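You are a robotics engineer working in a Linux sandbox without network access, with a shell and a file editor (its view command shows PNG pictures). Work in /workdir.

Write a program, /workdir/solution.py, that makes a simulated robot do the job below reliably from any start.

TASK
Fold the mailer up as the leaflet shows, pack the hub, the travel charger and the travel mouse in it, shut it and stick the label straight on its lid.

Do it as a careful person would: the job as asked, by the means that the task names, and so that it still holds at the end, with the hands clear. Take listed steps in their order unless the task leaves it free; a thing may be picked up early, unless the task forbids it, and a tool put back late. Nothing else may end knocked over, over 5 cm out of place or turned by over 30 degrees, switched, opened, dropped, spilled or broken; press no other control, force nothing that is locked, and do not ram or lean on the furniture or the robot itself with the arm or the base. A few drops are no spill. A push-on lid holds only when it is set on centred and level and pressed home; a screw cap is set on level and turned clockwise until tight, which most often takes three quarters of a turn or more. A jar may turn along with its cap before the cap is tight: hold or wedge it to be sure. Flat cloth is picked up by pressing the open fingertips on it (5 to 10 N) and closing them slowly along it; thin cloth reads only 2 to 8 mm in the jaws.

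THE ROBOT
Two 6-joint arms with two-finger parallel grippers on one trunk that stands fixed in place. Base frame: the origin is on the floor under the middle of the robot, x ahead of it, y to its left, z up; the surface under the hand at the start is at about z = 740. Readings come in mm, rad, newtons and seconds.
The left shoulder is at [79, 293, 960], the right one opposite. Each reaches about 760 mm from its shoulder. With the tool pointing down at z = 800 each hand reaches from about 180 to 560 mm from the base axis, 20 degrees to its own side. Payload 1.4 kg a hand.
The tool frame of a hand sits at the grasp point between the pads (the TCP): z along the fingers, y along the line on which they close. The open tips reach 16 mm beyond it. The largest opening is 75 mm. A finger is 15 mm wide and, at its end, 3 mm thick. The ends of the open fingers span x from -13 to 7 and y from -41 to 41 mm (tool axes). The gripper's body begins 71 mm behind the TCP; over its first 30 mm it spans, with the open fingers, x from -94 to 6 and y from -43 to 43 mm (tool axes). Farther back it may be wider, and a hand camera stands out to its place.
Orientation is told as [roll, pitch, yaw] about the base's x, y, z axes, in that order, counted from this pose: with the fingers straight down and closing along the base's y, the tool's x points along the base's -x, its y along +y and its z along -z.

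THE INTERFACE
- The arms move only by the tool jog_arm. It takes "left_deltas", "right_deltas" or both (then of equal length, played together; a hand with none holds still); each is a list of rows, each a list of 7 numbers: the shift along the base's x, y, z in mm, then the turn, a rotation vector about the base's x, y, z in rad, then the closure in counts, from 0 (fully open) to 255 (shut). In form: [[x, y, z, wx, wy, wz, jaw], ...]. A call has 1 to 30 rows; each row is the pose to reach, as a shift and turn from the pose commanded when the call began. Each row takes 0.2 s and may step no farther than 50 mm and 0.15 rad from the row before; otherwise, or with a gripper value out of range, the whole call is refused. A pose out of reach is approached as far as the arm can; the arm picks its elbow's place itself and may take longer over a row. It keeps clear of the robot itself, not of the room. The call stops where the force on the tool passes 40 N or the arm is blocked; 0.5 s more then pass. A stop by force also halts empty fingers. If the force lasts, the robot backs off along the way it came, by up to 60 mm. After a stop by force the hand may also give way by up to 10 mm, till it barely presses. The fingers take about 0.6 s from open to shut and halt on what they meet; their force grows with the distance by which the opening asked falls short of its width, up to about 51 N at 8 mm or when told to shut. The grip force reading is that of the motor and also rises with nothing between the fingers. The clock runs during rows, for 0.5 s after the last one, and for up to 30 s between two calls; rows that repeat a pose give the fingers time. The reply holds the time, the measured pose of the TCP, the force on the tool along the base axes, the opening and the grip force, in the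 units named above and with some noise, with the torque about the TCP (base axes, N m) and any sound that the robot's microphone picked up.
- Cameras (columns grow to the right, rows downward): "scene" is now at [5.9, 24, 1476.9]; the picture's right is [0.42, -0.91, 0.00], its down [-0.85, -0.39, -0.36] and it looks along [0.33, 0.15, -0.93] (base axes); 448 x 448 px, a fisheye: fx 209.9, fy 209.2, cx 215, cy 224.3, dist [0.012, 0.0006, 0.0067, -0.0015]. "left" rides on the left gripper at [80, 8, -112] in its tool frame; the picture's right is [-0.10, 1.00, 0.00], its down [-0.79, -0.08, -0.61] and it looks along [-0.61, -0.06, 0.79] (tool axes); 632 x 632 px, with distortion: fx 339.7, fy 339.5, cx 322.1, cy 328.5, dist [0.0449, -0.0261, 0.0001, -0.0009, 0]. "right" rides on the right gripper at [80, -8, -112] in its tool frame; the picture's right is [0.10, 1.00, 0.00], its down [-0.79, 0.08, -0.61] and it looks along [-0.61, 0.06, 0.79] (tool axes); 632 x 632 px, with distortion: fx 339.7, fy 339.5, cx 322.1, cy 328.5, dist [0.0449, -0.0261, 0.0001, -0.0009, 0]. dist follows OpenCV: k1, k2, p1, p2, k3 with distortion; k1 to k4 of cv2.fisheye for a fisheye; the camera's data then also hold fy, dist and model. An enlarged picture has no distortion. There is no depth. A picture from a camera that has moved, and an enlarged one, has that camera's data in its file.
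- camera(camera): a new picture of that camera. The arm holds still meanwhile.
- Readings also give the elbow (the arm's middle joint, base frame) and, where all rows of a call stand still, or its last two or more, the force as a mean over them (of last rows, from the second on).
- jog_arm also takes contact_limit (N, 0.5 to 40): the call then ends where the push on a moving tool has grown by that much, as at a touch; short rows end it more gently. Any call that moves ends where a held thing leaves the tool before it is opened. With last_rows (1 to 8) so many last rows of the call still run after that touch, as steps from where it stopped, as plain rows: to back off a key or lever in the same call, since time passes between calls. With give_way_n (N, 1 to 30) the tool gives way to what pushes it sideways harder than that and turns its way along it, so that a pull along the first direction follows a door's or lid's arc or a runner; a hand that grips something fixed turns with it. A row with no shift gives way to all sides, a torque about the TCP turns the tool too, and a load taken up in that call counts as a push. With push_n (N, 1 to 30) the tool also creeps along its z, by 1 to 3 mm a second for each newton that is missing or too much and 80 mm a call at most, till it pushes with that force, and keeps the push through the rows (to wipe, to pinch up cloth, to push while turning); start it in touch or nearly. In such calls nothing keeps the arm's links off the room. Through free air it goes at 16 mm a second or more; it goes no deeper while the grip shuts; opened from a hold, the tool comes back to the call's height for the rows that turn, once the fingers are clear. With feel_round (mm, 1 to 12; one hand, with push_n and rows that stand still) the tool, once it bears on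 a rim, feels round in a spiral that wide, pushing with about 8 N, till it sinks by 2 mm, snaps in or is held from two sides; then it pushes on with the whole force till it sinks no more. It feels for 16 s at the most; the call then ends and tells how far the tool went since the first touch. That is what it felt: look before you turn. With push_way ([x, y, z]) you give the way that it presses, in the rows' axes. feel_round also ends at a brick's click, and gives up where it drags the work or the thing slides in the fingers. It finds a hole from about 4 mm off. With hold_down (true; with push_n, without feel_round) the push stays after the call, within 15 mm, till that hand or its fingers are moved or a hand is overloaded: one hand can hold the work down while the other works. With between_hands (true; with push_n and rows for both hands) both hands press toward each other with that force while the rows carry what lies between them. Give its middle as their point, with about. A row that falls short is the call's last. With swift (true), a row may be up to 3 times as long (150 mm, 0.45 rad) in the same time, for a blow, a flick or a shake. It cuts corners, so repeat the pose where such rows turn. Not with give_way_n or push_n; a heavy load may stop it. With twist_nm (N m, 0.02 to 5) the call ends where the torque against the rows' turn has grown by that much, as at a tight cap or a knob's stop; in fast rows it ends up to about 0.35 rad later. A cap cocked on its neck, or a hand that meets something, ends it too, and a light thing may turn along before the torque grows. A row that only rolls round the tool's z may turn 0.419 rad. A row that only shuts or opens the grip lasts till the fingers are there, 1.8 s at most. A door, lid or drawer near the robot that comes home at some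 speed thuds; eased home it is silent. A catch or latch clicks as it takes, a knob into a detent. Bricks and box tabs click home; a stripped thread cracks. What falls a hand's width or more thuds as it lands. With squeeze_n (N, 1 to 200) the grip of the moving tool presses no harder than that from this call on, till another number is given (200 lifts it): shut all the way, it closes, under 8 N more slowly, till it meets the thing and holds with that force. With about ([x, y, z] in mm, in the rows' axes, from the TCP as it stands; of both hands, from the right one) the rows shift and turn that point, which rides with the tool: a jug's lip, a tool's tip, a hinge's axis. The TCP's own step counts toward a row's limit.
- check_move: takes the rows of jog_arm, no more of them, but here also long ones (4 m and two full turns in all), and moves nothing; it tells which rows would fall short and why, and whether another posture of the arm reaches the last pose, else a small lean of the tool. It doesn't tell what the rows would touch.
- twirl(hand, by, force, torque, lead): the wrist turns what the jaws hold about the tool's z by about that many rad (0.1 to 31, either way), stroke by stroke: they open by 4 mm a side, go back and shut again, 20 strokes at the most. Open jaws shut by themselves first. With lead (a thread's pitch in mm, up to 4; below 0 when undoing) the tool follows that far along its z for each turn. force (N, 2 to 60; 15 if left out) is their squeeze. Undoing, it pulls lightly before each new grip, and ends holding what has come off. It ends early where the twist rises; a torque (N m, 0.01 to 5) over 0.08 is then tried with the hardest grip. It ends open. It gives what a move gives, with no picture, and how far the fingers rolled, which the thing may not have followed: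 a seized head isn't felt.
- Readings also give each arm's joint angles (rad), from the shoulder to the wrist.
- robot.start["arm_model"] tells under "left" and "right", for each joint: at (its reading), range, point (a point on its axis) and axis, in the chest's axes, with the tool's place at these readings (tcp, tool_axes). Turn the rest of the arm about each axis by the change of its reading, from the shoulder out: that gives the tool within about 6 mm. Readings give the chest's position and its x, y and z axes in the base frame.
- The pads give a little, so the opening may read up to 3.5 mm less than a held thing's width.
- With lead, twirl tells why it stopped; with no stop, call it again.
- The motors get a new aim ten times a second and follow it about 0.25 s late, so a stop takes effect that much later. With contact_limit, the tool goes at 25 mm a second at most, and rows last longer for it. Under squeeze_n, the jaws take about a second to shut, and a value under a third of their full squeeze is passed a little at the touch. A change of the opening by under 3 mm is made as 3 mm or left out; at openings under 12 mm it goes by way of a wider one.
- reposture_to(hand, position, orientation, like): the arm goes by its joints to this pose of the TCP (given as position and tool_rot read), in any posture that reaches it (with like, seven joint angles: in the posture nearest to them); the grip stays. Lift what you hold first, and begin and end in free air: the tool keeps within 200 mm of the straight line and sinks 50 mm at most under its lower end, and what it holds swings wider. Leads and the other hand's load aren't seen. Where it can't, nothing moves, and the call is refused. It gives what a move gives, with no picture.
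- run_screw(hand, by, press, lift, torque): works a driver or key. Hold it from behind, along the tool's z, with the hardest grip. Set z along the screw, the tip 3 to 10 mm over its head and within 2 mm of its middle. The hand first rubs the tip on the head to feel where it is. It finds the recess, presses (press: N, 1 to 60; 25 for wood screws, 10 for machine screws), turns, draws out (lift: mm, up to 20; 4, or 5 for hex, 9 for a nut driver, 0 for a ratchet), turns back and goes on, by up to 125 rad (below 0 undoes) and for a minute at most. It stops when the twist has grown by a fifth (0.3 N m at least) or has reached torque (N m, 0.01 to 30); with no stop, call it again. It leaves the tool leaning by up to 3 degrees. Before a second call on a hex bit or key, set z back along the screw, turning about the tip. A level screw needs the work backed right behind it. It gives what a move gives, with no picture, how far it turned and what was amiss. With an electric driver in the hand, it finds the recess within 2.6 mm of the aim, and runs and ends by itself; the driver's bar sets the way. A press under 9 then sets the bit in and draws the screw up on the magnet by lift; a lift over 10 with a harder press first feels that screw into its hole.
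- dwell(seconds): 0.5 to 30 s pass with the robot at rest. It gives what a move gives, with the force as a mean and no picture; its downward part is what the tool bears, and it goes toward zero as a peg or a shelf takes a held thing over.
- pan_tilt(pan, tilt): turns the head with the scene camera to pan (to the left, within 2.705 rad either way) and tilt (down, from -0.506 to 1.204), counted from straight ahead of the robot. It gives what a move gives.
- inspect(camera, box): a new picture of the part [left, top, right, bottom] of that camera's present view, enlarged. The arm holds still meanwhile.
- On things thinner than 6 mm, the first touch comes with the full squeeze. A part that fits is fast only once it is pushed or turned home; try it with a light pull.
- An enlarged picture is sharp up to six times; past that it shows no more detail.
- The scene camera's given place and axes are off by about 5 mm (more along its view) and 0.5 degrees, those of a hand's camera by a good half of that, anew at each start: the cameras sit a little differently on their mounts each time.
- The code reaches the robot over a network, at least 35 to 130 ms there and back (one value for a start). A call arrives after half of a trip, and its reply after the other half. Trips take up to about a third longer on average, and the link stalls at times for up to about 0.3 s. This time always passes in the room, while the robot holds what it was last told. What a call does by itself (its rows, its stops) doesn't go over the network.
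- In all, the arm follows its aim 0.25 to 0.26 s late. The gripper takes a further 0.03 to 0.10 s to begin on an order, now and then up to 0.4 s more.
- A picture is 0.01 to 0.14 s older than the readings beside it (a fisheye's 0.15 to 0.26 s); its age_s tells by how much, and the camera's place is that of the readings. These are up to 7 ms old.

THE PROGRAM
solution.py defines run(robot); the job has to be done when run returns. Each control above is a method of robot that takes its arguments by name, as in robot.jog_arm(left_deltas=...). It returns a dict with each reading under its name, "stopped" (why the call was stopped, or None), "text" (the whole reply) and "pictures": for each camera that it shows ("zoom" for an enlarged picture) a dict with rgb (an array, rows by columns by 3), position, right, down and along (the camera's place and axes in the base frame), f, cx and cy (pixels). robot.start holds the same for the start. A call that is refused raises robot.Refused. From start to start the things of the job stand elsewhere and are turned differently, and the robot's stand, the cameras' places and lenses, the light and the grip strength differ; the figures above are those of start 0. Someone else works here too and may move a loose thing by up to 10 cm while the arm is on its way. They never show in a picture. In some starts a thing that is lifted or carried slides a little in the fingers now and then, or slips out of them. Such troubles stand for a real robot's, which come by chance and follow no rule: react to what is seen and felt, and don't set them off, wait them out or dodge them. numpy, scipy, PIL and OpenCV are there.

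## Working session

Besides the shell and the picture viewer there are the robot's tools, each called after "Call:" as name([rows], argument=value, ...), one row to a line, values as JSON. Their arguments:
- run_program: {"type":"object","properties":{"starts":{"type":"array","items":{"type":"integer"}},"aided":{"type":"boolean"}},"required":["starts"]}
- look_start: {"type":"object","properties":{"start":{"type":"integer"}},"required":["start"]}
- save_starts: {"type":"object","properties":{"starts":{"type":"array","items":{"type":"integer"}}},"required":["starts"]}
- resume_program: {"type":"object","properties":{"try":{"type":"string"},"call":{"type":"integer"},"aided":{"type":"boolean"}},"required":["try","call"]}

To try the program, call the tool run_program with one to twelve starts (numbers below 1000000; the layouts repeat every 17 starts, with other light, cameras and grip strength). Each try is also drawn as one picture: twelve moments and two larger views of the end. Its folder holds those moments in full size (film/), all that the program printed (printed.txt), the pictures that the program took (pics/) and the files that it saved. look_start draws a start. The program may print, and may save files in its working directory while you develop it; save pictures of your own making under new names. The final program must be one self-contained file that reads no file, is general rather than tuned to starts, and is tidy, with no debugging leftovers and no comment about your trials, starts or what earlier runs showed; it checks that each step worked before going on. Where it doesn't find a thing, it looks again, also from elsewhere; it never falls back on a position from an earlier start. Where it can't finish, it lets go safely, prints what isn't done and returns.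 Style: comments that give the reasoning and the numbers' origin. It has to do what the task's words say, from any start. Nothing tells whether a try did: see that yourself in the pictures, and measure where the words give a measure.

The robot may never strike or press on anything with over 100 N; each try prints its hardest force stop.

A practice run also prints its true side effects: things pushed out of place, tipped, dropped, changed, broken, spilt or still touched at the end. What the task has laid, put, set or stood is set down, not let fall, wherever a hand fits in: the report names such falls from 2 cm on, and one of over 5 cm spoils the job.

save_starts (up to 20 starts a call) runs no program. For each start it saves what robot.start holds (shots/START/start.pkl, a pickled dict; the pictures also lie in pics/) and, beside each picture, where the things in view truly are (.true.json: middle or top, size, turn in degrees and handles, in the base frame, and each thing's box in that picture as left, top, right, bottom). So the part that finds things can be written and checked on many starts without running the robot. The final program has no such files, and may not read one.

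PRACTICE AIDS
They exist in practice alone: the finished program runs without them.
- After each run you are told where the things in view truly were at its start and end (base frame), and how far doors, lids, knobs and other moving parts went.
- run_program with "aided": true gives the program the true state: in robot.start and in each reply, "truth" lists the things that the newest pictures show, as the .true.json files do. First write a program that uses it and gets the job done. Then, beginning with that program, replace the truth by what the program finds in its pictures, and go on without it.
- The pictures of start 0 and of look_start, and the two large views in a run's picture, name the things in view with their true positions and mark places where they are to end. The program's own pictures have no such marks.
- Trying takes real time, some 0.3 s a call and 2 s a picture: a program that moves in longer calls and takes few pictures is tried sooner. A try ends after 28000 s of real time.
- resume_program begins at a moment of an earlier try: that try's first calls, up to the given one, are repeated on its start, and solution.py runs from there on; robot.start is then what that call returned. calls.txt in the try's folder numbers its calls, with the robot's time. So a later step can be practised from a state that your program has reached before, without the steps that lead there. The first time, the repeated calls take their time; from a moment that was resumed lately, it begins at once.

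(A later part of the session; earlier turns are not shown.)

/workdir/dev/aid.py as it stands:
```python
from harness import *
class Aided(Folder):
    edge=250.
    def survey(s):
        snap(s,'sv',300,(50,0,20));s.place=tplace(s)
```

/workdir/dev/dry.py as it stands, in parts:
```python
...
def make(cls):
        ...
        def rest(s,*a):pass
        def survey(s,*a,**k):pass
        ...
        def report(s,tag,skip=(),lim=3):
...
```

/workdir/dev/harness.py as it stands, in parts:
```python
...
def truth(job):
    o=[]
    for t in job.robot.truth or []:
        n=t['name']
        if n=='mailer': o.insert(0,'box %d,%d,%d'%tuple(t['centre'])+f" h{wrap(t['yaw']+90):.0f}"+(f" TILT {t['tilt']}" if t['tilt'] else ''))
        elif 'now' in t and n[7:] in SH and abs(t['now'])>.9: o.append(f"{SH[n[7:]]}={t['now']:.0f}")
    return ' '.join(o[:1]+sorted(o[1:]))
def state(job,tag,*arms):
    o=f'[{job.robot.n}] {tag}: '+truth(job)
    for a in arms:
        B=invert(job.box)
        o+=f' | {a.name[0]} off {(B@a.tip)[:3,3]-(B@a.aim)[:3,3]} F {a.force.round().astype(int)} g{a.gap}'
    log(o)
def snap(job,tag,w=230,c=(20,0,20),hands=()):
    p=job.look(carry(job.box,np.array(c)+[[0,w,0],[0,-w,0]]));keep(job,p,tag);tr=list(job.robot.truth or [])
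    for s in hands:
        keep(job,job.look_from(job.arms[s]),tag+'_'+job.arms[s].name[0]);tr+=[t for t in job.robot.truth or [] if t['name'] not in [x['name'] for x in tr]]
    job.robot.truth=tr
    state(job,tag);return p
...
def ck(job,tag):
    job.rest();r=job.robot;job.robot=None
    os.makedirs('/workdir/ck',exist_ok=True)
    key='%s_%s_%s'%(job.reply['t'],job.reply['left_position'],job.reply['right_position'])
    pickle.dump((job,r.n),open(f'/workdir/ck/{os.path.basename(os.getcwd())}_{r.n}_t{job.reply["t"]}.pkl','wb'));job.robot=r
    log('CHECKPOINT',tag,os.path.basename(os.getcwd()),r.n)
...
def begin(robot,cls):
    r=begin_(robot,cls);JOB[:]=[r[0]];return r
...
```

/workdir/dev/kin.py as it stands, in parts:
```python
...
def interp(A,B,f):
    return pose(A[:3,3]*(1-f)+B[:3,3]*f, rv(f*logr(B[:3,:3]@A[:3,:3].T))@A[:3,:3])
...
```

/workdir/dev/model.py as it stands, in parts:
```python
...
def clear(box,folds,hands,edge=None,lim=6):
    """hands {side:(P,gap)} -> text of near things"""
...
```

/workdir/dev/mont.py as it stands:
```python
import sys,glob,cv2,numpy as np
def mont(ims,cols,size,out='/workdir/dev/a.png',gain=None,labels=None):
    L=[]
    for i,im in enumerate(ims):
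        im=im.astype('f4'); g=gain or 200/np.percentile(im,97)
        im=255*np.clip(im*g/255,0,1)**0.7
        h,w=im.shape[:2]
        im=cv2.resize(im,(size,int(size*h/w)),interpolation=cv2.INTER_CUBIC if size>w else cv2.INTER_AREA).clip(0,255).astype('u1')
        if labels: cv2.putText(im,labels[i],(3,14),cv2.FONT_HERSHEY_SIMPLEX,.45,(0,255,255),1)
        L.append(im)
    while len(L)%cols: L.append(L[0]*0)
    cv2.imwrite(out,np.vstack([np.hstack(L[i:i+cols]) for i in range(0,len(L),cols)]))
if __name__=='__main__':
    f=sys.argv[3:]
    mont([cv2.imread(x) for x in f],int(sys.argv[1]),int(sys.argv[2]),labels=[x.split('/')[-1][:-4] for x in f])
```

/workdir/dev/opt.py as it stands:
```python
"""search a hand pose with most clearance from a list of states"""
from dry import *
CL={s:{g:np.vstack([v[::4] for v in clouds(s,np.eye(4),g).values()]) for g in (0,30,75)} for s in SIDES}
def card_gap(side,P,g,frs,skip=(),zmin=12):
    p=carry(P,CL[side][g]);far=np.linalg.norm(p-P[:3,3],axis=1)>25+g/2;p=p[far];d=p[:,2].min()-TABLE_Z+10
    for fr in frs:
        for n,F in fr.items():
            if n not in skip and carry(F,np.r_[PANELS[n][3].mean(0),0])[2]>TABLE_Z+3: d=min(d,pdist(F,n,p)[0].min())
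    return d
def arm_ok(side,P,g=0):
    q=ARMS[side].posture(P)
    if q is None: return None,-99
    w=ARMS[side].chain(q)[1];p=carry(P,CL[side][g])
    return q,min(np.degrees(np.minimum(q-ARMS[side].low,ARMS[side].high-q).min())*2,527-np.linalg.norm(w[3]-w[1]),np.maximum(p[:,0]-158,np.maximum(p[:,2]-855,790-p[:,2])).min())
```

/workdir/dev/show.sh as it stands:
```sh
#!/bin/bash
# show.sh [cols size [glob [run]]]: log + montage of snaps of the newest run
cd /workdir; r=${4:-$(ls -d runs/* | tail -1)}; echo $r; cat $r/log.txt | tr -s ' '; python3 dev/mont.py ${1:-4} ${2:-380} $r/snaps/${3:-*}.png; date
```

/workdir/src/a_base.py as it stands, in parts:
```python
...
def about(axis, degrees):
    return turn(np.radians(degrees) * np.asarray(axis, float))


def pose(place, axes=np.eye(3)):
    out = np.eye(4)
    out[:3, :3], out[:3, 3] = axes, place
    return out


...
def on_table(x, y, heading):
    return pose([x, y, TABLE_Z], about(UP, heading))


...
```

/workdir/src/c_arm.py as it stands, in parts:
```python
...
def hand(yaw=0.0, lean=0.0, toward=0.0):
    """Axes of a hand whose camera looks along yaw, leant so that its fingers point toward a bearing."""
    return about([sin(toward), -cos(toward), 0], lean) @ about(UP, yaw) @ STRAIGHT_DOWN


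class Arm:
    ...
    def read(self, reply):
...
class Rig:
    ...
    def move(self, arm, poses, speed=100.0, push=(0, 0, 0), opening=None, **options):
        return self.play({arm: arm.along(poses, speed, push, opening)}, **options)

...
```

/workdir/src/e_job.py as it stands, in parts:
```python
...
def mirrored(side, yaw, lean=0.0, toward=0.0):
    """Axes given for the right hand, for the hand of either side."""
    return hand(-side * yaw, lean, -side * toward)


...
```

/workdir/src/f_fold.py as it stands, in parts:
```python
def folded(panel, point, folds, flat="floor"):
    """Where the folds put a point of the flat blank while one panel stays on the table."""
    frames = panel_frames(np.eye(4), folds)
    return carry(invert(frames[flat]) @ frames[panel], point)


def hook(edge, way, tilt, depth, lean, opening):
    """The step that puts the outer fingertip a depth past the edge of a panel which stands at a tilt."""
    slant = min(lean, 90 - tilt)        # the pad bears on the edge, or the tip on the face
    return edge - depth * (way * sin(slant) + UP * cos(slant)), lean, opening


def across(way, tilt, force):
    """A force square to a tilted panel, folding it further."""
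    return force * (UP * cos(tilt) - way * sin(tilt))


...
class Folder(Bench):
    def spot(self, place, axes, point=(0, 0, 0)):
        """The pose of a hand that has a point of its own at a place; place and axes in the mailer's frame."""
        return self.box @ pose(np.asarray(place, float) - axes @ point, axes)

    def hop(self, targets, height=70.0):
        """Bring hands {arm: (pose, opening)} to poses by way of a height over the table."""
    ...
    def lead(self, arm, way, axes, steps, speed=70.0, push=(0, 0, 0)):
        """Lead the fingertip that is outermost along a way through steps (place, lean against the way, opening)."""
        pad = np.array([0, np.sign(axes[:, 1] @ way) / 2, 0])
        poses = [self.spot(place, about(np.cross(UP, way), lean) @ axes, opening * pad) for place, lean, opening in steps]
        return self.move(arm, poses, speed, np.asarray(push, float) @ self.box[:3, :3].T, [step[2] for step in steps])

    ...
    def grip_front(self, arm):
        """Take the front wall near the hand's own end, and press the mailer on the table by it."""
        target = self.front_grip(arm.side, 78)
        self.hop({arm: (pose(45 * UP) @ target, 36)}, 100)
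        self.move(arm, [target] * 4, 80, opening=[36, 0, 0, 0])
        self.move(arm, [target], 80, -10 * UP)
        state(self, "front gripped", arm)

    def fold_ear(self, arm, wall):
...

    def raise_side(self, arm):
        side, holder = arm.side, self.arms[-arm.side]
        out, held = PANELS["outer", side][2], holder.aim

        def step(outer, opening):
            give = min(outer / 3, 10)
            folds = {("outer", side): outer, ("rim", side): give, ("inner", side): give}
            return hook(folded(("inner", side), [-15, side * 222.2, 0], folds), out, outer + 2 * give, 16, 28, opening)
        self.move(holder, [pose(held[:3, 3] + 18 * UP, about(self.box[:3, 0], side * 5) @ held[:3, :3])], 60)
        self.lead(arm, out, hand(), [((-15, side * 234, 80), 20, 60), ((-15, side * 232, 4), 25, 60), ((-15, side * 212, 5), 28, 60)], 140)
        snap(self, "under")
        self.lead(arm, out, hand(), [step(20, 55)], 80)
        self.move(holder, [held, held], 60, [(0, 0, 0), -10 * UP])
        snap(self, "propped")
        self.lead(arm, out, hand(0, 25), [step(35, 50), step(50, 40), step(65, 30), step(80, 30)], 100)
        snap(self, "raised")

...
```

View /workdir/dev/a.png

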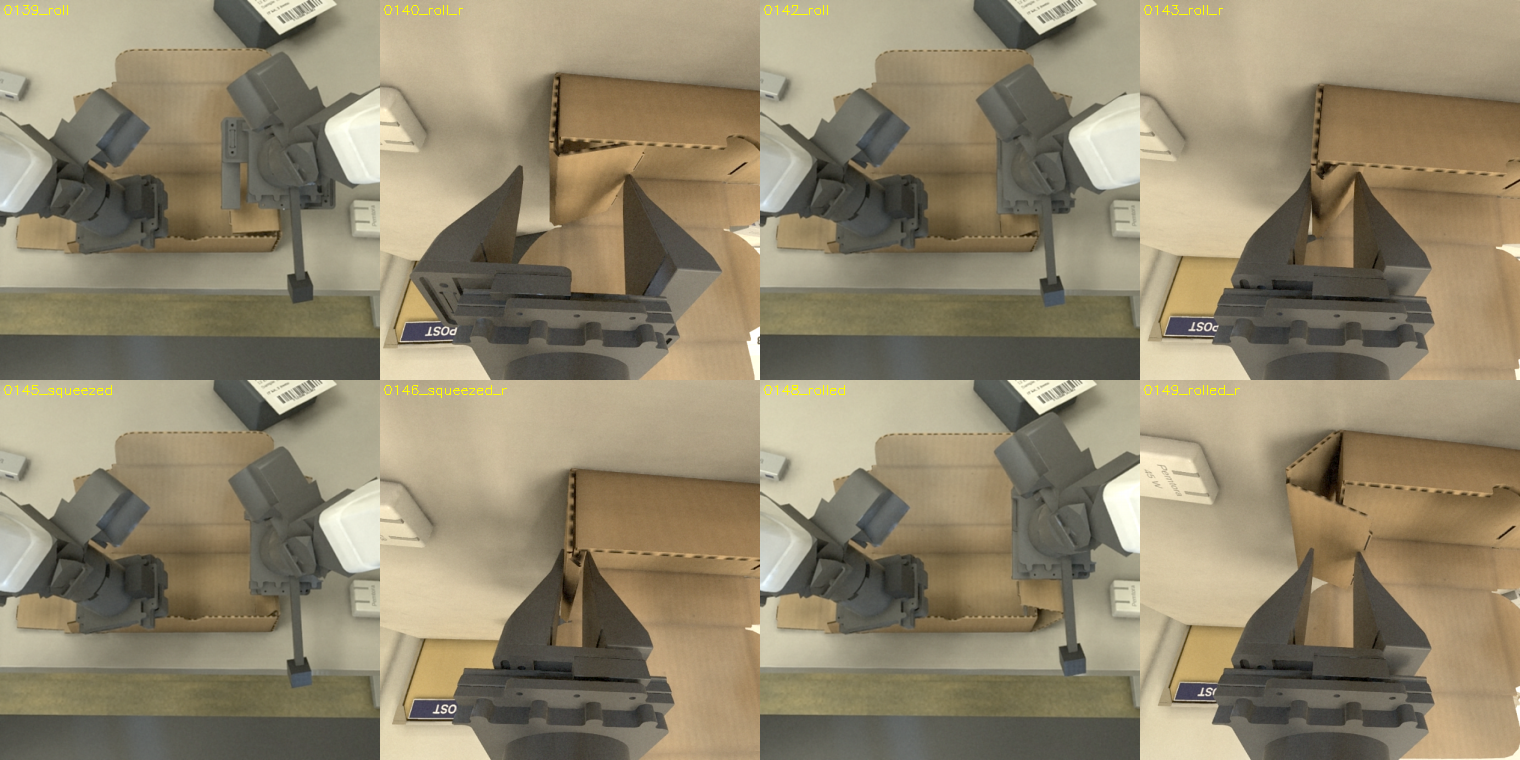

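```bash
cd /workdir
cat > dev/t10.py <<'E'
from opt import *
folds={'front':90,'back':90,'lid':8,**{(e,s):88 for e in('front ear','back ear') for s in SIDES}}
for yaw in (-90,-80,-70,-60,90):
  for lean in ((30,40,45) if yaw<0 else (0,10,20)):
    o=[]
    for place in [(335,-45,0),(360,-45,0),(335,60,0),(360,60,0)]:
        box=on_table(*place);ax=hand(yaw,lean,yaw+180 if yaw<0 else 90);pt=np.array([-20,0,-16.]) if yaw<0 else np.zeros(3)
        P=box@pose(np.array([0,-100,55])-ax@pt,ax)
        q,m=arm_ok(RIGHT,P,75);o.append(round(m))
    print(yaw,lean,o,clear(box,folds,{RIGHT:(P,52)}))
E
cd dev && python3 t10.py
```

```text
-90 30 [29, 31, -99, -99] R:NOREACH; Rf+/lid 5; Rf+/RBear -0; Rf+/Rwing CUT23; Rf-/RFear -0; Rrail/Rwing 1
-90 40 [38, 39, -99, -99] R:NOREACH; Rf+/RBear -0; Rf+/Rwing CUT23; Rf-/RFear -0; Rrail/Rwing 2
-90 45 [42, 43, -99, -99] R:NOREACH; Rf+/RBear -0; Rf+/Rwing CUT22; Rf-/RFear -0; Rrail/Rwing 4
-80 30 [53, 55, 12, 16] R:j6 0.14; Rf+/lid -0; Rf+/RBear 1; Rf+/Rwing CUT24; Rf-/RFear CUT2; Rrail/Rwing CUT23
-80 40 [64, 65, 16, 20] Rf+/lid 4; Rf+/RBear 0; Rf+/Rwing CUT23; Rf-/RFear -1; Rrail/Rwing CUT19
-80 45 [70, 71, 17, 21] Rf+/RBear -0; Rf+/Rwing CUT24; Rf-/RFear -0; Rrail/Rwing CUT13
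-70 30 [76, 77, 36, 40] Rf+/lid CUT7; Rf+/RBear 3; Rf+/Rwing CUT22; Rf-/RFear CUT3; Rrail/Rwing CUT19; Rmotor/Rwing 3
-70 40 [88, 89, 43, 47] Rf+/lid 0; Rf+/RBear 1; Rf+/Rwing CUT23; Rf-/RFear CUT1; Rrail/Rwing CUT23
-70 45 [87, 87, 46, 50] Rf+/lid 2; Rf+/RBear -0; Rf+/Rwing CUT23; Rf-/RFear -0; Rrail/Rwing -1
-60 30 [90, 83, 59, 63] Rf+/lid CUT11; Rf+/RBear 4; Rf+/Rwing CUT20; Rf-/RFear CUT5; Rrail/lid 2; Rrail/Rwing CUT22; Rmotor/Rwing CUT10
-60 40 [80, 71, 69, 73] Rf+/back 6; Rf+/lid CUT7; Rf+/RBear 1; Rf+/Rwing CUT23; Rf-/RFear CUT2; Rrail/Rwing CUT23; Rmotor/Rwing -1
-60 45 [73, 64, 74, 78] Rf+/back 5; Rf+/lid -1; Rf+/RBear -1; Rf+/Rwing CUT22; Rf-/RFear -1; Rrail/Rwing CUT24; Rmotor/Rwing 3
90 0 [93, 88, 75, 70] Rf+/RFear 1; Rf-/lid CUT55; Rf-/RBear 1; Rf-/Rwing CUT14; Rrail/lid CUT22; Rrail/Rwing -1; Rmotor/tuck 3; Rj6/tuck 3
90 10 [106, 101, 97, 91] Rf+/RFear 0; Rf-/lid CUT48; Rf-/RBear 0; Rf-/Rwing CUT23; Rrail/lid CUT22; Rrail/tuck 0; Rrail/Rwing CUT10; Rmotor/tuck 4
90 20 [97, 105, 116, 111] Rf+/RFear 0; Rf-/lid CUT38; Rf-/tuck 5; Rf-/RBear 0; Rf-/Rwing CUT24; Rrail/lid CUT16; Rrail/tuck CUT12; Rrail/Rwing CUT9
```

```bash
cd /workdir && cat > dev/t10.py <<'E'
from opt import *
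folds={'front':90,'back':90,'lid':8,**{(e,s):88 for e in('front ear','back ear') for s in SIDES}}
for yaw in (-95,-90,-85):
  for lean in (45,52,58):
    o=[]
    for place in [(335,-45,0),(360,-45,0),(335,0,0),(360,0,0)]:
        box=on_table(*place);ax=hand(yaw,lean,yaw+180);pt=np.array([-16,0,-11.5])
        P=box@pose(np.array([0,-101,50])-ax@pt,ax)
        q,m=arm_ok(RIGHT,P,75);o.append(round(m))
    print(yaw,lean,o,clear(box,folds,{RIGHT:(P,36)}))
E
cd dev && python3 t10.py
```

```text
-95 45 [31, 32, 5, 8] R:j6 0.07; Rf+/RBear -1; Rf-/RFear CUT2
-95 52 [36, 36, 6, 8] R:j6 0.07; Rf+/RBear -1; Rf-/RFear CUT2
-95 58 [39, 39, 4, 7] R:j6 0.06; Rf+/RBear -1; Rf-/RFear CUT2
-90 45 [46, 46, 20, 23] Rf+/RBear CUT1; Rf+/Rwing 5; Rf-/RFear CUT1; Rrail/Rwing 5
-90 52 [52, 52, 22, 25] Rf+/RBear CUT2; Rf-/RFear CUT2
-90 58 [57, 57, 23, 26] Rf+/RBear CUT2; Rf-/RFear CUT2
-85 45 [60, 61, 35, 38] Rf+/RBear CUT2; Rf+/Rwing 2; Rf-/RFear -1; Rrail/Rwing 1
-85 52 [68, 68, 39, 42] Rf+/RBear CUT2; Rf+/Rwing 2; Rf-/RFear -1; Rrail/Rwing 6
-85 58 [58, 58, 43, 45] Rf+/RBear CUT2; Rf+/Rwing 4; Rf-/RFear -1
```

```bash
cd /workdir && python3 - <<'E'
s=open('src/f_fold.py').read()
a=s.index('    def raise_side')
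s=s[:a]+'''    def let_go(self, arm, opening=30):
        here = arm.tip
        self.move(arm, [here, here, here, pose(55 * UP) @ here], 120, opening=[arm.opening, opening, opening, opening])

    def square(self, arm):
        """Pull both long walls upright by their ears on the hand's side, and hold the mailer down there."""
        axes, slant = mirrored(arm.side, -88, 50, 92), np.array([-17, 0, -12.5])

        def at(height):
            return self.spot([0, arm.side * 102, height], axes, slant)
        self.hop({arm: (at(72), 66)}, 110)
        snap(self, "above", hands=[arm.side])
        self.move(arm, [at(58), at(58)], 50, [(0, 0, 0), -8 * UP])
        state(self, "touch", arm)
        self.move(arm, [at(height) for height in (57, 56, 55, 53, 51, 51)], 50, -14 * UP, [60, 54, 48, 42, 36, 36])
        state(self, "squared", arm)
        snap(self, "squared", hands=[arm.side])

    def side_steps(self, side, angles):
        steps = []
        for outer in angles:
            give = min(outer / 3, 10)
            folds = {("outer", side): outer, ("rim", side): give, ("inner", side): give}
            steps.append(hook(folded(("inner", side), [-15, side * 222.2, 0], folds), PANELS["outer", side][2],
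                              outer + 2 * give, 16, 28, np.interp(outer, [20, 65], [55, 30])))
        return steps

    def raise_side(self, arm):
        side, holder = arm.side, self.arms[-arm.side]
        out, held = PANELS["outer", side][2], holder.aim
        self.move(holder, [pose(held[:3, 3] + 18 * UP, about(self.box[:3, 0], side * 5) @ held[:3, :3])], 60)
        self.lead(arm, out, hand(), [((-15, side * 234, 80), 20, 60), ((-15, side * 232, 4), 25, 60), ((-15, side * 212, 5), 28, 60)], 140)
        snap(self, "under")
        self.lead(arm, out, hand(), self.side_steps(side, [20]), 80)
        self.move(holder, [held, held], 60, [(0, 0, 0), -10 * UP])
        snap(self, "propped")
        self.lead(arm, out, hand(0, 25), self.side_steps(side, [35, 50, 65, 80]), 100)
        snap(self, "raised")

    def roll_side(self, arm, first):
        side, axes, holder = arm.side, hand(0, 25), self.arms[-arm.side]
        out = PANELS["outer", side][2]
        if first:
            self.rest(2)
            self.lead(arm, out, axes, self.side_steps(side, [60, 40, 22]), 100)
            snap(self, "lowered")
            self.let_go(holder)
            self.square(holder)
            self.lead(arm, out, axes, self.side_steps(side, [35, 50, 65, 80]), 100)

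        def face(tilt):
            folds = {("outer", side): 90, ("rim", side): tilt / 2 - 45, ("inner", side): tilt / 2 - 45}
            return folded(("inner", side), [-12, side * 207, 0], folds)
        tilts = (120, 140, 160, 185, 185, 185)
        self.lead(arm, out, axes, [(face(tilt), 22, opening) for tilt, opening in zip(tilts, (30, 30, 30, 25, 10, 0))], 70,
                  [across(out, tilt, 2.5) for tilt in tilts])
        for steps in ([(160, 0), (160, 25), (160, 50), (160, 75), (182, 75), (208, 75)],
                      [(208, 65), (208, 55), (210, 44), (225, 38), (240, 30)]):
            self.lead(arm, -out, axes, [(face(tilt), 0, opening) for tilt, opening in steps], 70,
                      [(0, 0, 2.5 * cos(tilt)) for tilt, _ in steps])
            state(self, "roll", arm)
            snap(self, "roll", hands=[side])
        self.lead(arm, -out, axes, [((-12, side * (105 - opening), 20), 0, opening) for opening in (22, 14, 6, 6, 6)], 50)
        state(self, "squeezed", arm)
        snap(self, "squeezed", hands=[side])
        self.move(arm, [arm.aim, arm.aim, pose(60 * UP) @ arm.aim], opening=30)
        snap(self, "rolled", hands=[side])
'''
open('src/f_fold.py','w').write(s)
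E
cat > solution.py <<'E'
import sys;sys.path.insert(0,'/workdir/dev')
from aid import *
@safe
def run(robot):
    j,fresh=begin(robot,Aided);L,R=j.arms[LEFT],j.arms[RIGHT];j.survey()
    j.grip_front(R);j.let_go(L);j.survey()
    j.fold_ear(L,'back');j.fold_ear(L,'front');ck(j,'left ears')
    j.raise_side(L);ck(j,'raised')
    j.roll_side(L,True);ck(j,'rolled')
E
cat > dev/t11.py <<'E'
from dry import *
D=make(Folder);j=D((359,-30,0),{'front':80,'back':78,'lid':8,('front ear',-1):88,('back ear',-1):85});L,R=j.arms[1],j.arms[-1]
j.grip_front(L);j.fold_ear(R,'front');j.report('pre',lim=-100)
j.grip_front(R);j.report('grip');j.let_go(L);j.report('let')
j.fold_ear(L,'back');j.report('ear');j.fold_ear(L,'front');j.report('ear')
j.folds.update({('front ear',1):88,('back ear',1):85})
j.raise_side(L);j.report('raise');j.roll_side(L,True);j.report('roll')
E
cd dev; python3 t11.py
```

```text
pre (52 steps): 
grip (28 steps): L/front=-25@0 L/LFear=2@0 R/RFear=2@20
let (9 steps): L/front=-25@0 L/LFear=2@0 R/front=-25@0 R/RFear=1@0
ear (39 steps): L/LBear=-17@22 R/front=-25@0 R/RFear=1@0
ear (26 steps): LPLATE=28@7 L/front=3@19 L/LFear=-18@10 R/front=-25@0 R/RFear=1@0 Lj3=10@5
raise (37 steps): L/table=3@15 R/front=-25@21 R/RFear=1@21Traceback (most recent call last):
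  File "/workdir/dev/t11.py", line 7, in <module>
    j.raise_side(L);j.report('raise');j.roll_side(L,True);j.report('roll')
                                      ~~~~~~~~~~~^^^^^^^^
  File "/workdir/src/f_fold.py", line 225, in roll_side
    self.square(holder)
    ~~~~~~~~~~~^^^^^^^^
  File "/workdir/src/f_fold.py", line 188, in square
    self.hop({arm: (at(72), 66)}, 110)
    ~~~~~~~~^^^^^^^^^^^^^^^^^^^^^^^^^^
  File "/workdir/src/f_fold.py", line 36, in hop
    plans[arm] = arm.along([*ends, target], 180, opening=[arm.opening, opening, opening])
                 ~~~~~~~~~^^^^^^^^^^^^^^^^^^^^^^^^^^^^^^^^^^^^^^^^^^^^^^^^^^^^^^^^^^^^^^^
  File "/workdir/src/c_arm.py", line 143, in along
    raise Stuck(f"the {self.name} hand can't reach {np.round(now[0][:3, 3])}")
harness.Stuck: the right hand can't reach [ 358. -112.  850.]
```

```bash
cd /workdir && python3 - <<'E'
s=open('src/f_fold.py').read()
s=s.replace('''opening=[arm.opening, opening, opening, opening])
''','''opening=[arm.opening, opening, opening, opening])
        self.move(arm, [self.spot([-45, arm.side * 210, 110], mirrored(arm.side, 0, 25, 90))], 200)
''')
open('src/f_fold.py','w').write(s)
E
cd dev; python3 t11.py
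```

```text
pre (52 steps): 
grip (28 steps): L/front=-25@0 L/LFear=2@0 R/RFear=2@20
let (18 steps): L/front=-25@0 L/LFear=2@0 R/front=-25@0 R/RFear=1@0
ear (30 steps): L/LBear=-17@13 R/front=-25@0 R/RFear=1@0
ear (26 steps): LPLATE=28@7 L/front=3@19 L/LFear=-18@10 R/front=-25@0 R/RFear=1@0 Lj3=10@5
raise (37 steps): L/table=3@15 R/front=-25@21 R/RFear=1@21
roll (93 steps): L/LFear=1@85 R/front=-25@0 R/RFear=-2@45 R/RBear=-3@45
```

Call:
resume_program(try="038_start1", call=126, aided=true)

```text
start 1: the program ran to its end; ended at 338 s after 60 calls; force stops 0; side effects: kit box left inner is still touched; kit box right front ear is still touched; kit box right back ear is still touched; picture: runs/045_start1/film.png
truly, at the start (base frame, mm): mailer middle [419.0, 37.0, 741.0], turned -91.0 degrees; hub middle [558.0, 265.0, 748.0], turned -106.0 degrees; mailer inside top [423.0, 37.0, 743.0], turned -91.0 degrees; travel charger middle [346.0, -248.0, 751.0], turned -26.0 degrees; travel mouse middle [473.0, 427.0, 752.0], turned -119.0 degrees; label middle [657.0, -173.0, 815.0], turned -52.0 degrees; mailer right front ear middle [333.0, -86.0, 741.0], turned to -0.0 degrees (shut 90.0, open 0.0); mailer right wall top middle [416.0, -127.0, 741.0], turned to 0.0 degrees (shut 90.0, open 0.0); mailer right outer wall middle [417.0, -95.0, 741.0], turned to -0.0 degrees (shut 90.0, open 0.0); mailer right inner wall middle [416.0, -158.0, 741.0], turned to 0.0 degrees (shut 90.0, open 0.0); mailer left front ear middle [337.0, 163.0, 741.0], turned to -0.0 degrees (shut 90.0, open 0.0); mailer front wall middle [334.0, 39.0, 741.0], turned to 0.0 degrees (shut 90.0, open 0.0); mailer left outer wall middle [421.0, 169.0, 741.0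], turned to -0.0 degrees (shut 90.0, open 0.0); mailer left wall top middle [421.0, 201.0, 741.0], turned to 0.0 degrees (shut 90.0, open 0.0); mailer left inner wall middle [421.0, 232.0, 741.0], turned to 0.0 degrees (shut 90.0, open 0.0); mailer right back ear middle [500.0, -89.0, 741.0], turned to 0.0 degrees (shut 90.0, open 0.0)
truly, at the end (base frame, mm): mailer middle [357.0, -28.0, 743.0], turned -89.0 degrees; hub middle [558.0, 265.0, 748.0], turned -106.0 degrees; mailer inside top [361.0, -28.0, 744.0], turned -89.0 degrees; travel charger middle [345.0, -290.0, 751.0], turned 3.0 degrees; label middle [657.0, -165.0, 815.0], turned -57.0 degrees; mailer left inner wall middle [355.0, 79.0, 807.0], turned to 59.0 degrees (shut 90.0, open 0.0); mailer right front ear middle [328.0, -127.0, 768.0], turned to 94.1 degrees (shut 90.0, open 0.0); mailer right back ear middle [394.0, -132.0, 771.0], turned to 79.7 degrees (shut 90.0, open 0.0); mailer left wall top middle [355.0, 106.0, 795.0], turned to 46.7 degrees (shut 90.0, open 0.0); mailer left front ear middle [325.0, 72.0, 771.0], turned to 88.2 degrees (shut 90.0, open 0.0); mailer left outer wall middle [355.0, 91.0, 768.0], turned to 55.7 degrees (shut 90.0, open 0.0); mailer right outer wall middle [359.0, -160.0, 742.0], turned to 1.0 degrees (shut 90.0, open 0.0); mailer left back ear middle [390.0, 75.0, 774.0], turned to 82.9 degrees (shut 90.0, open 0.0); mailer right lid wing middle [422.0, -141.0, 854.0], turned to 0.0 degrees (shut 90.0, open 0.0); mailer left lid wing middle [418.0, 84.0, 857.0], turned to 0.2 degrees (shut 90.0, open 0.0); mailer right wall top middle [359.0, -192.0, 742.0], turned to 0.8 degrees (shut 90.0, open 0.0)
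truly, parts that move: mailer right front ear turns from 90 (shut) to 0 (open) degrees: -0 at the start, -0 to 94.6 on the way, 94.1 at the end; mailer right wall top turns from 90 (shut) to 0 (open) degrees: 0 at the start, 0 to 0.9 on the way, 0.8 at the end; mailer right outer wall turns from 90 (shut) to 0 (open) degrees: -0 at the start, -0 to 2.6 on the way, 1 at the end; mailer right inner wall turns from 90 (shut) to 0 (open) degrees: 0 at the start, 0 to 1 on the way, 0.9 at the end; mailer left front ear turns from 90 (shut) to 0 (open) degrees: -0 at the start, -0.9 to 149.9 on the way, 88.2 at the end; mailer front wall turns from 90 (shut) to 0 (open) degrees: 0 at the start, 0 to 91.4 on the way, 91.4 at the end; mailer left outer wall turns from 90 (shut) to 0 (open) degrees: -0 at the start, -0 to 90.4 on the way, 55.7 at the end; mailer left wall top turns from 90 (shut) to 0 (open) degrees: 0 at the start, -0.2 to 87 on the way, 46.7 at the end
```

```bash
cd /workdir && dev/show.sh 6 300
```

```text
runs/045_start1
RESUMED /workdir/ck/038_start1_126_t239.3.pkl 239.3
[127] sv: box 356,-27,742 h1 F=77 LBe=-1 RBe=80 RFe=91 Ri=1
[133] front gripped: box 356,-28,742 h1 B=73 F=77 LBe=-1 RBe=80 RFe=91 | r off [-0.4 0.4 -0.9] F [ 0 -1 14] g2.6
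[136] sv: box 356,-28,742 h1 B=73 F=78 RBe=80 RFe=91
[140] ear over: box 356,-27,741 h1 B=74 F=78 LBe=141 RBe=80 RFe=91
[140] ear over: box 356,-27,741 h1 B=74 F=78 LBe=141 RBe=80 RFe=91 | l off [ 3.5 -1.9 0.9] F [0 0 0] g0.0
[142] ear: box 356,-27,741 h1 F=78 LBe=83 RBe=80 RFe=91
[146] ear over: box 358,-29,742 h0 B=74 F=78 LBe=83 LFe=150 RBe=80 RFe=91
[146] ear over: box 358,-29,742 h0 B=74 F=78 LBe=83 LFe=150 RBe=80 RFe=91 | l off [-3.1 -0.2 -2.6] F [0 1 2] g0.0
[148] ear: box 358,-29,741 h0 F=77 LBe=83 LFe=88 RBe=80 RFe=91
CHECKPOINT left ears 045_start1 149
[152] under: box 357,-28,757 h1 TILT 7 F=72 LBe=83 LFe=88 RBe=80 RFe=91 Ro=2
[155] propped: box 357,-29,742 h1 F=78 LBe=83 LFe=88 Li=7 Lo=17 Lt=8 RBe=80 RFe=91
[157] raised: box 357,-29,742 h1 F=78 LBe=86 LFe=88 Li=6 Lo=81 Lt=7 RBe=80 RFe=91
CHECKPOINT raised 045_start1 158
[161] lowered: box 357,-29,742 h1 F=78 LBe=83 LFe=88 Li=1 Lo=43 Lt=1 RBe=80 RFe=91
[167] above: box 358,-28,741 h1 F=78 LBe=83 LFe=88 Li=1 Lo=43 Lt=1 RBe=80 RFe=91
[168] touch: box 358,-28,741 h1 F=78 LBe=83 LFe=88 Li=1 Lo=43 Lt=1 RBe=80 RFe=92 | r off [ 0.1 -1.6 -4.5] F [ 2 -2 6] g65.3
[169] squared: box 357,-28,741 h1 F=91 LBe=83 LFe=88 Li=1 Lo=43 Lt=1 RBe=80 RFe=93 | r off [-0.5 -2.6 -6.4] F [ 1 -1 13] g35.1
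[171] squared: box 357,-28,741 h1 F=91 LBe=83 LFe=88 Li=1 Lo=43 Lt=1 RBe=80 RFe=93
[174] roll: box 357,-28,741 h1 LBe=95 LFe=89 Li=46 Lo=85 Lt=70 RBe=81 RFe=93 | l off [-1.4 -4.2 0.4] F [-3 -1 4] g74.9
[176] roll: box 357,-28,741 h1 LBe=95 LFe=89 Li=46 Lo=85 Lt=70 RBe=81 RFe=93
[177] roll: box 357,-28,741 h1 F=91 LBe=91 LFe=90 Li=65 Lo=90 Lt=87 RBe=80 RFe=93 | l off [0.9 1. 0. ] F [-1 1 4] g27.8
[179] roll: box 357,-28,741 h1 F=91 LBe=91 LFe=90 Li=65 Lo=90 Lt=87 RBe=80 RFe=93
[180] squeezed: box 358,-29,741 h1 F=91 LBe=90 LFe=90 Li=111 Lo=90 Lt=69 RBe=80 RFe=95 | l off [ 2.1 -1.7 2.1] F [-2 -1 12] g8.6
[182] squeezed: box 358,-29,741 h1 F=91 LBe=90 LFe=90 Li=111 Lo=90 Lt=69 RBe=80 RFe=95
[185] rolled: box 357,-28,743 h1 TILT 1 LBe=83 LFe=88 Li=59 Lo=56 Lt=47 RBe=80 RFe=94 Ro=1
CHECKPOINT rolled 045_start1 186
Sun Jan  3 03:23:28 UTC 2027
```

View /workdir/dev/a.png

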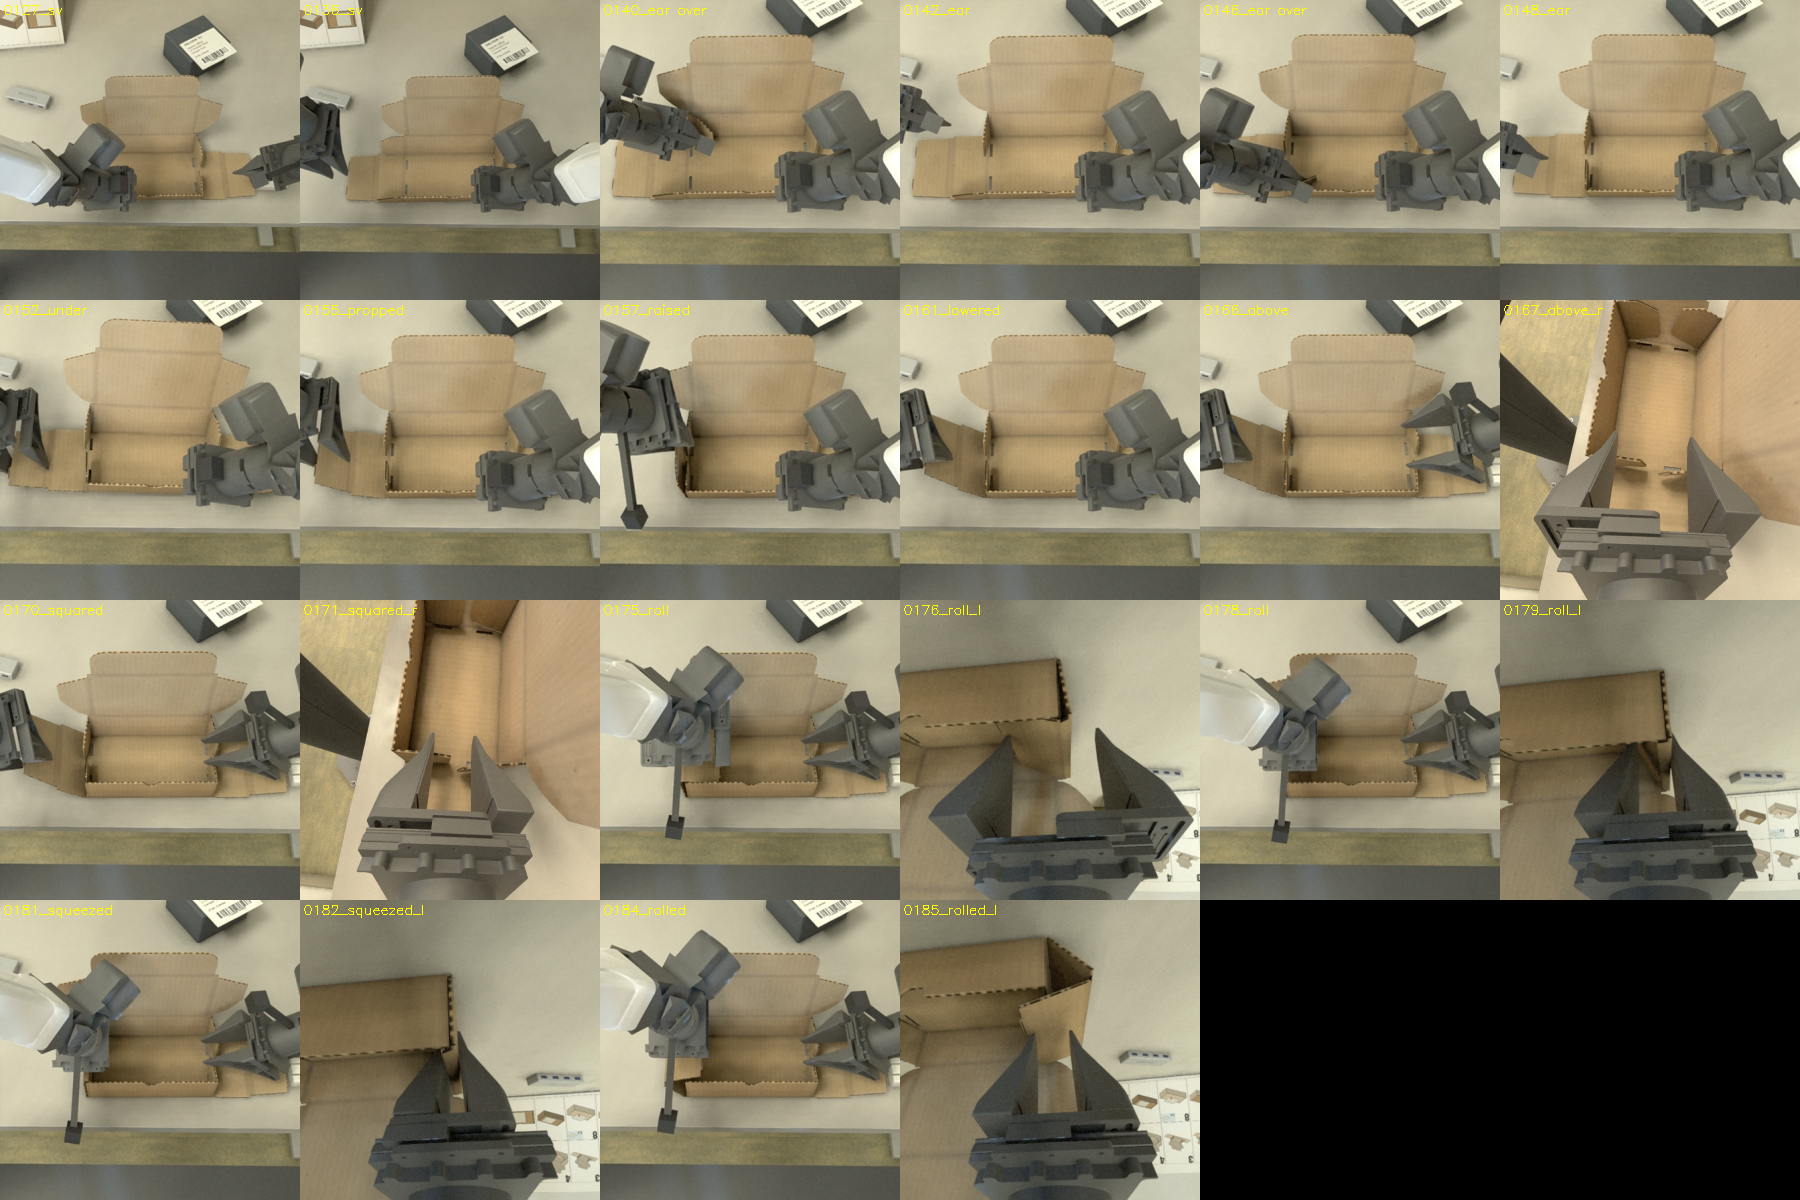

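```bash
cd /workdir && ls pics runs/00[1-4]* | head -60; ls runs/045_start1 runs/045_start1/pics | head -30; python3 - <<'E'
import pickle
d=pickle.load(open('runs/045_start1/snaps/0182_squeezed_l.pkl','rb'))
for t in d['truth']: print({k:v for k,v in t.items() if k not in('box',)})
E
```

```text
pics:

runs/002_start1:
pics

runs/003_start7:
calls.txt
film
film.png
pics
printed.txt
solution.py

runs/004_start7:
calls.txt
film
film.png
log.pkl
pics
printed.txt
solution.py
runs/045_start1:
calls.txt
film
film.png
log.txt
pics
printed.txt
snaps
solution.py

runs/045_start1/pics:
167_zoom.json
167_zoom.png
177_zoom.json
177_zoom.png
182_zoom.json
182_zoom.png
184_zoom.json
184_zoom.png
189_zoom.json
189_zoom.png
191_zoom.json
191_zoom.png
195_zoom.json
195_zoom.png
198_zoom.json
198_zoom.png
200_zoom.json
200_zoom.png
205_zoom.json
{'name': 'mailer', 'centre': [358.0, -29.0, 741.0], 'size': [206.0, 113.0, 3.0], 'yaw': -89.0, 'tilt': 0, 'foot_top_z': [740.0, 743.0]}
{'name': 'hub', 'centre': [558.0, 265.0, 748.0], 'size': [105.0, 34.0, 17.0], 'yaw': -106.0, 'tilt': 0, 'foot_top_z': [740.0, 757.0]}
{'name': 'mailer inside', 'top': [362.0, -29.0, 743.0], 'size': [162.0, 86.0], 'yaw': -89.0}
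{'name': 'travel charger', 'centre': [345.0, -290.0, 751.0], 'size': [44.0, 64.0, 22.0], 'yaw': 3.0, 'tilt': 0, 'foot_top_z': [740.0, 762.0]}
{'name': 'label', 'centre': [657.0, -165.0, 815.0], 'size': [102.0, 91.0, 0.0], 'yaw': -57.0, 'tilt': 0, 'foot_top_z': [814.0, 816.0]}
{'name': 'mailer left front ear', 'centre': [325.0, 71.0, 768.0], 'handles': [[345.0, 71.0, 764.0]], 'moves': 'turns', 'axis': [-0.02, 0.0, -1.0], 'pivot': [301.0, 70.0, 771.0], 'now': 89.6, 'shut_open': [90.0, 0.0]}
{'name': 'mailer left inner wall', 'centre': [356.0, 68.0, 773.0], 'handles': [[356.0, 68.0, 753.0]], 'moves': 'turns', 'axis': [1.0, 0.01, 0.0], 'pivot': [356.0, 68.0, 801.0], 'now': 111.2, 'shut_open': [90.0, 0.0]}
{'name': 'mailer left outer wall', 'centre': [356.0, 74.0, 770.0], 'moves': 'turns', 'axis': [1.0, 0.01, 0.0], 'pivot': [356.0, 74.0, 741.0], 'now': 90.0, 'shut_open': [90.0, 0.0]}
{'name': 'mailer left wall top', 'centre': [356.0, 71.0, 800.0], 'moves': 'turns', 'axis': [1.0, 0.01, 0.0], 'pivot': [356.0, 74.0, 799.0], 'now': 68.8, 'shut_open': [90.0, 0.0]}
{'name': 'mailer right front ear', 'centre': [328.0, -127.0, 768.0], 'handles': [[347.0, -125.0, 764.0]], 'moves': 'turns', 'axis': [0.02, 0.0, 1.0], 'pivot': [303.0, -130.0, 771.0], 'now': 94.6, 'shut_open': [90.0, 0.0]}
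{'name': 'mailer right back ear', 'centre': [394.0, -133.0, 771.0], 'handles': [[375.0, -136.0, 770.0]], 'moves': 'turns', 'axis': [-0.11, 0.0, -0.99], 'pivot': [419.0, -128.0, 771.0], 'now': 80.3, 'shut_open': [90.0, 0.0]}
{'name': 'mailer left back ear', 'centre': [391.0, 72.0, 771.0], 'handles': [[371.0, 71.0, 770.0]], 'moves': 'turns', 'axis': [0.11, 0.0, 0.99], 'pivot': [416.0, 72.0, 771.0], 'now': 89.6, 'shut_open': [90.0, 0.0]}
{'name': 'mailer right outer wall', 'centre': [359.0, -161.0, 742.0], 'moves': 'turns', 'axis': [-1.0, -0.01, 0.0], 'pivot': [359.0, -132.0, 741.0], 'now': 0.5, 'shut_open': [90.0, 0.0]}
{'name': 'mailer right lid wing', 'centre': [423.0, -141.0, 854.0], 'handles': [[423.0, -160.0, 866.0]], 'moves': 'turns', 'axis': [-0.01, 0.0, -1.0], 'pivot': [422.0, -120.0, 851.0], 'now': 0.0, 'shut_open': [90.0, 0.0]}
{'name': 'mailer right wall top', 'centre': [360.0, -193.0, 742.0], 'moves': 'turns', 'axis': [-1.0, -0.01, 0.0], 'pivot': [360.0, -189.0, 742.0], 'now': 0.8, 'shut_open': [90.0, 0.0]}
{'name': 'mailer front wall', 'centre': [302.0, -30.0, 770.0], 'moves': 'turns', 'axis': [-0.01, 1.0, 0.0], 'pivot': [301.0, -30.0, 741.0], 'now': 91.4, 'shut_open': [90.0, 0.0]}
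```

```bash
cd /workdir && ls runs/00[2-6]*/pics | head -70 | tr '\n' ' '; python3 - <<'E'
s=open('dev/harness.py').read()
s=s.replace("""    return ' '.join(o[:1]+sorted(o[1:]))""","""    if not any(x.startswith('B=') for x in o):
        for t in job.robot.truth or []:
            if t['name'].endswith('back ear') and job.place is not None:
                a=np.array(t['axis'])*(1 if 'left' in t['name'] else -1)@job.box[:3,:3];o.append(f'B~{np.degrees(np.arctan2(a[2],a[0])):.0f}');break
    return ' '.join(o[:1]+sorted(o[1:]))""")
open('dev/harness.py','w').write(s)
E
```

```text
runs/002_start1/pics: 000_left.json 000_left.png 000_right.json 000_right.png 000_scene.json 000_scene.png  runs/003_start7/pics: 000_left.json 000_left.png 000_right.json 000_right.png 000_scene.json 000_scene.png 003_scene.json 003_scene.png 004_zoom.json 004_zoom.png 005_zoom.json 005_zoom.png 006_zoom.json 006_zoom.png 007_zoom.json 007_zoom.png 008_zoom.json 008_zoom.png 009_zoom.json 009_zoom.png 010_zoom.json 010_zoom.png 011_zoom.json 011_zoom.png 012_zoom.json 012_zoom.png  runs/004_start7/pics: 000_left.json 000_left.png 000_right.json 000_right.png 000_scene.json 000_scene.png 002_scene.json 002_scene.png 004_zoom.json 004_zoom.png 005_zoom.json 005_zoom.png 008_zoom.json 008_zoom.png 009_zoom.json 009_zoom.png  runs/005_start0/pics: 000_left.json 000_left.png 000_right.json 000_right.png 000_scene.json 000_scene.png 003_scene.json 003_scene.png 004_zoom.json 004_zoom.png 008_left.json 008_left.png 010_left.json 010_left.png 012_left.json 
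```

```bash
cd /workdir && python3 dev/mont.py 2 632 runs/045_start1/snaps/0179*.png runs/045_start1/snaps/0182*.png runs/045_start1/snaps/0185*.png runs/045_start1/snaps/0167*.png
```

```text
(no output)
```

View /workdir/dev/a.png

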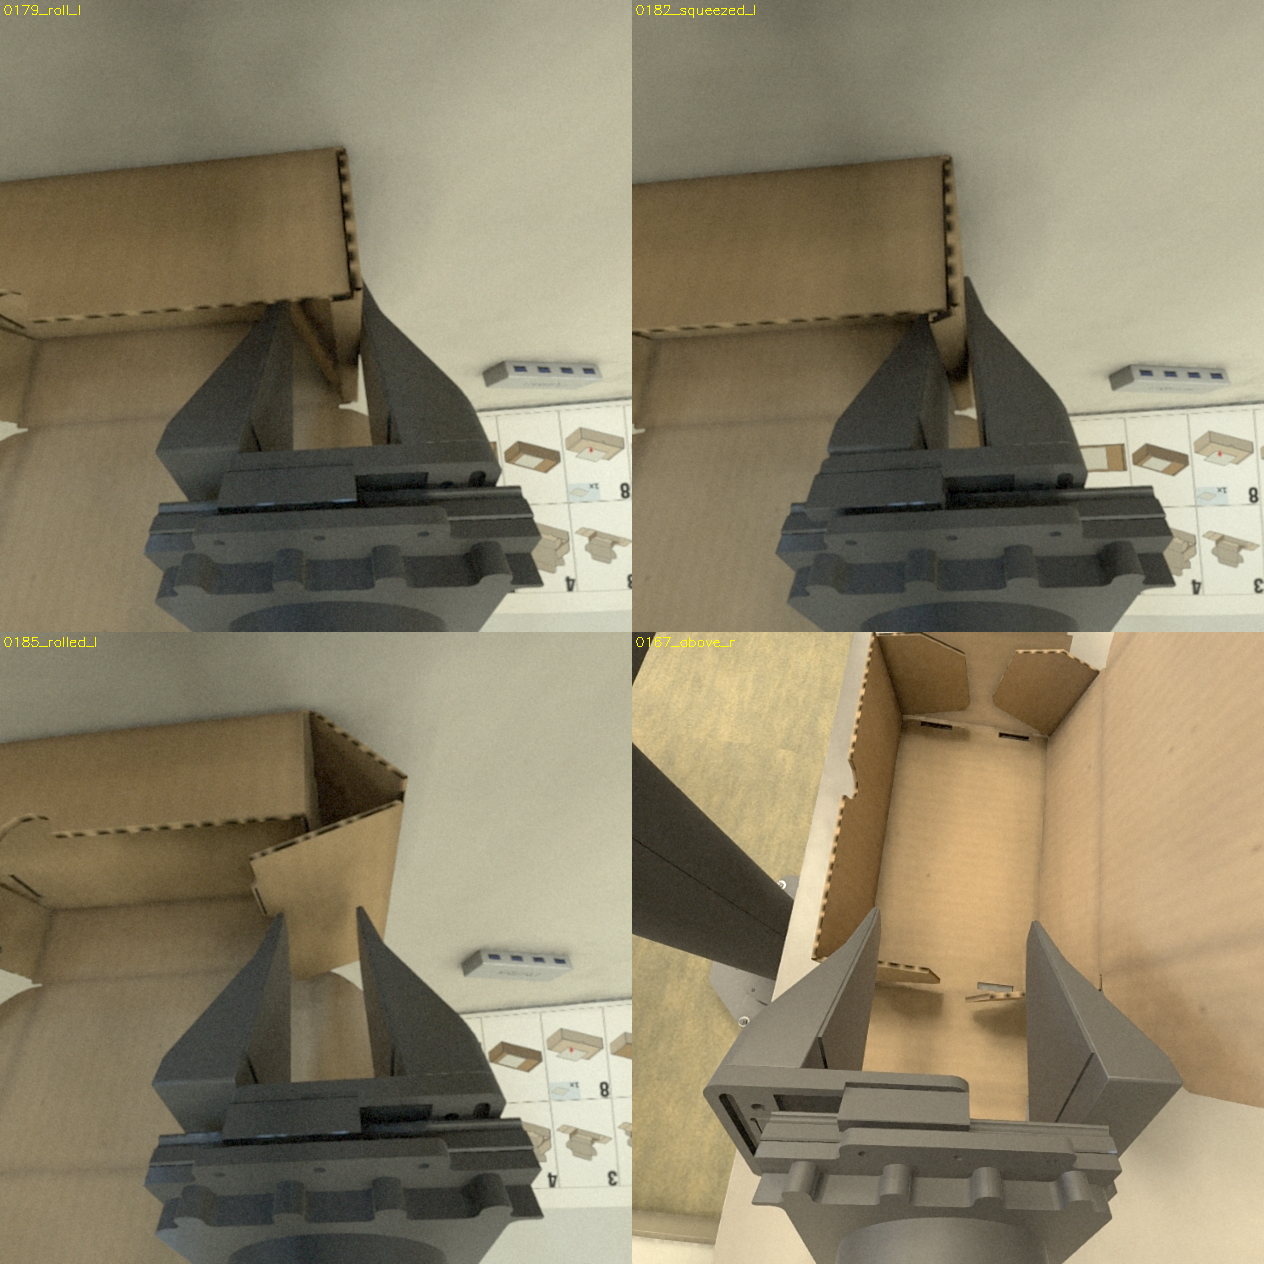

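```bash
cd /workdir && python3 - <<'E'
s=open('src/f_fold.py').read()
a=s.index('        self.lead(arm, -out, axes, [((-12, side * (105')
s=s[:a]+'''
    def latch_side(self, arm):
        side, axes = arm.side, hand(0, 25)
        out = PANELS["outer", side][2]
        for y, lean, opening in [(84, 4, 24), (90, 8, 20), (94, 8, 16), (96, 8, 12)]:
            self.lead(arm, -out, axes, [((-8, side * y, 17), lean, opening)] * 2, 50)
            state(self, "squeezed", arm)
        snap(self, "squeezed", hands=[side])
        self.move(arm, [arm.aim, arm.aim, pose(60 * UP) @ arm.aim], opening=30)
        snap(self, "rolled", hands=[side])
'''
s=s.replace("(57, 56, 55, 53, 51, 51)], 50, -14 * UP, [60, 54, 48, 42, 36, 36])","(57, 56, 55, 53, 51, 50, 50)], 50, -14 * UP, [62, 55, 48, 42, 36, 30, 30])").replace("(at(72), 66)","(at(72), 70)")
for t in ('above','lowered','propped','under','ear','ear over'):
    import re
    s=re.sub(r' +snap\(self, "%s".*\n'%t,'',s)
open('src/f_fold.py','w').write(s)
E
cat > solution.py <<'E'
import sys;sys.path.insert(0,'/workdir/dev')
from aid import *
@safe
def run(robot):
    j,fresh=begin(robot,Aided);L,R=j.arms[LEFT],j.arms[RIGHT]
    j.roll_side(L,True);ck(j,'rolled');j.latch_side(L);ck(j,'latched')
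E
```

```text
(no output)
```

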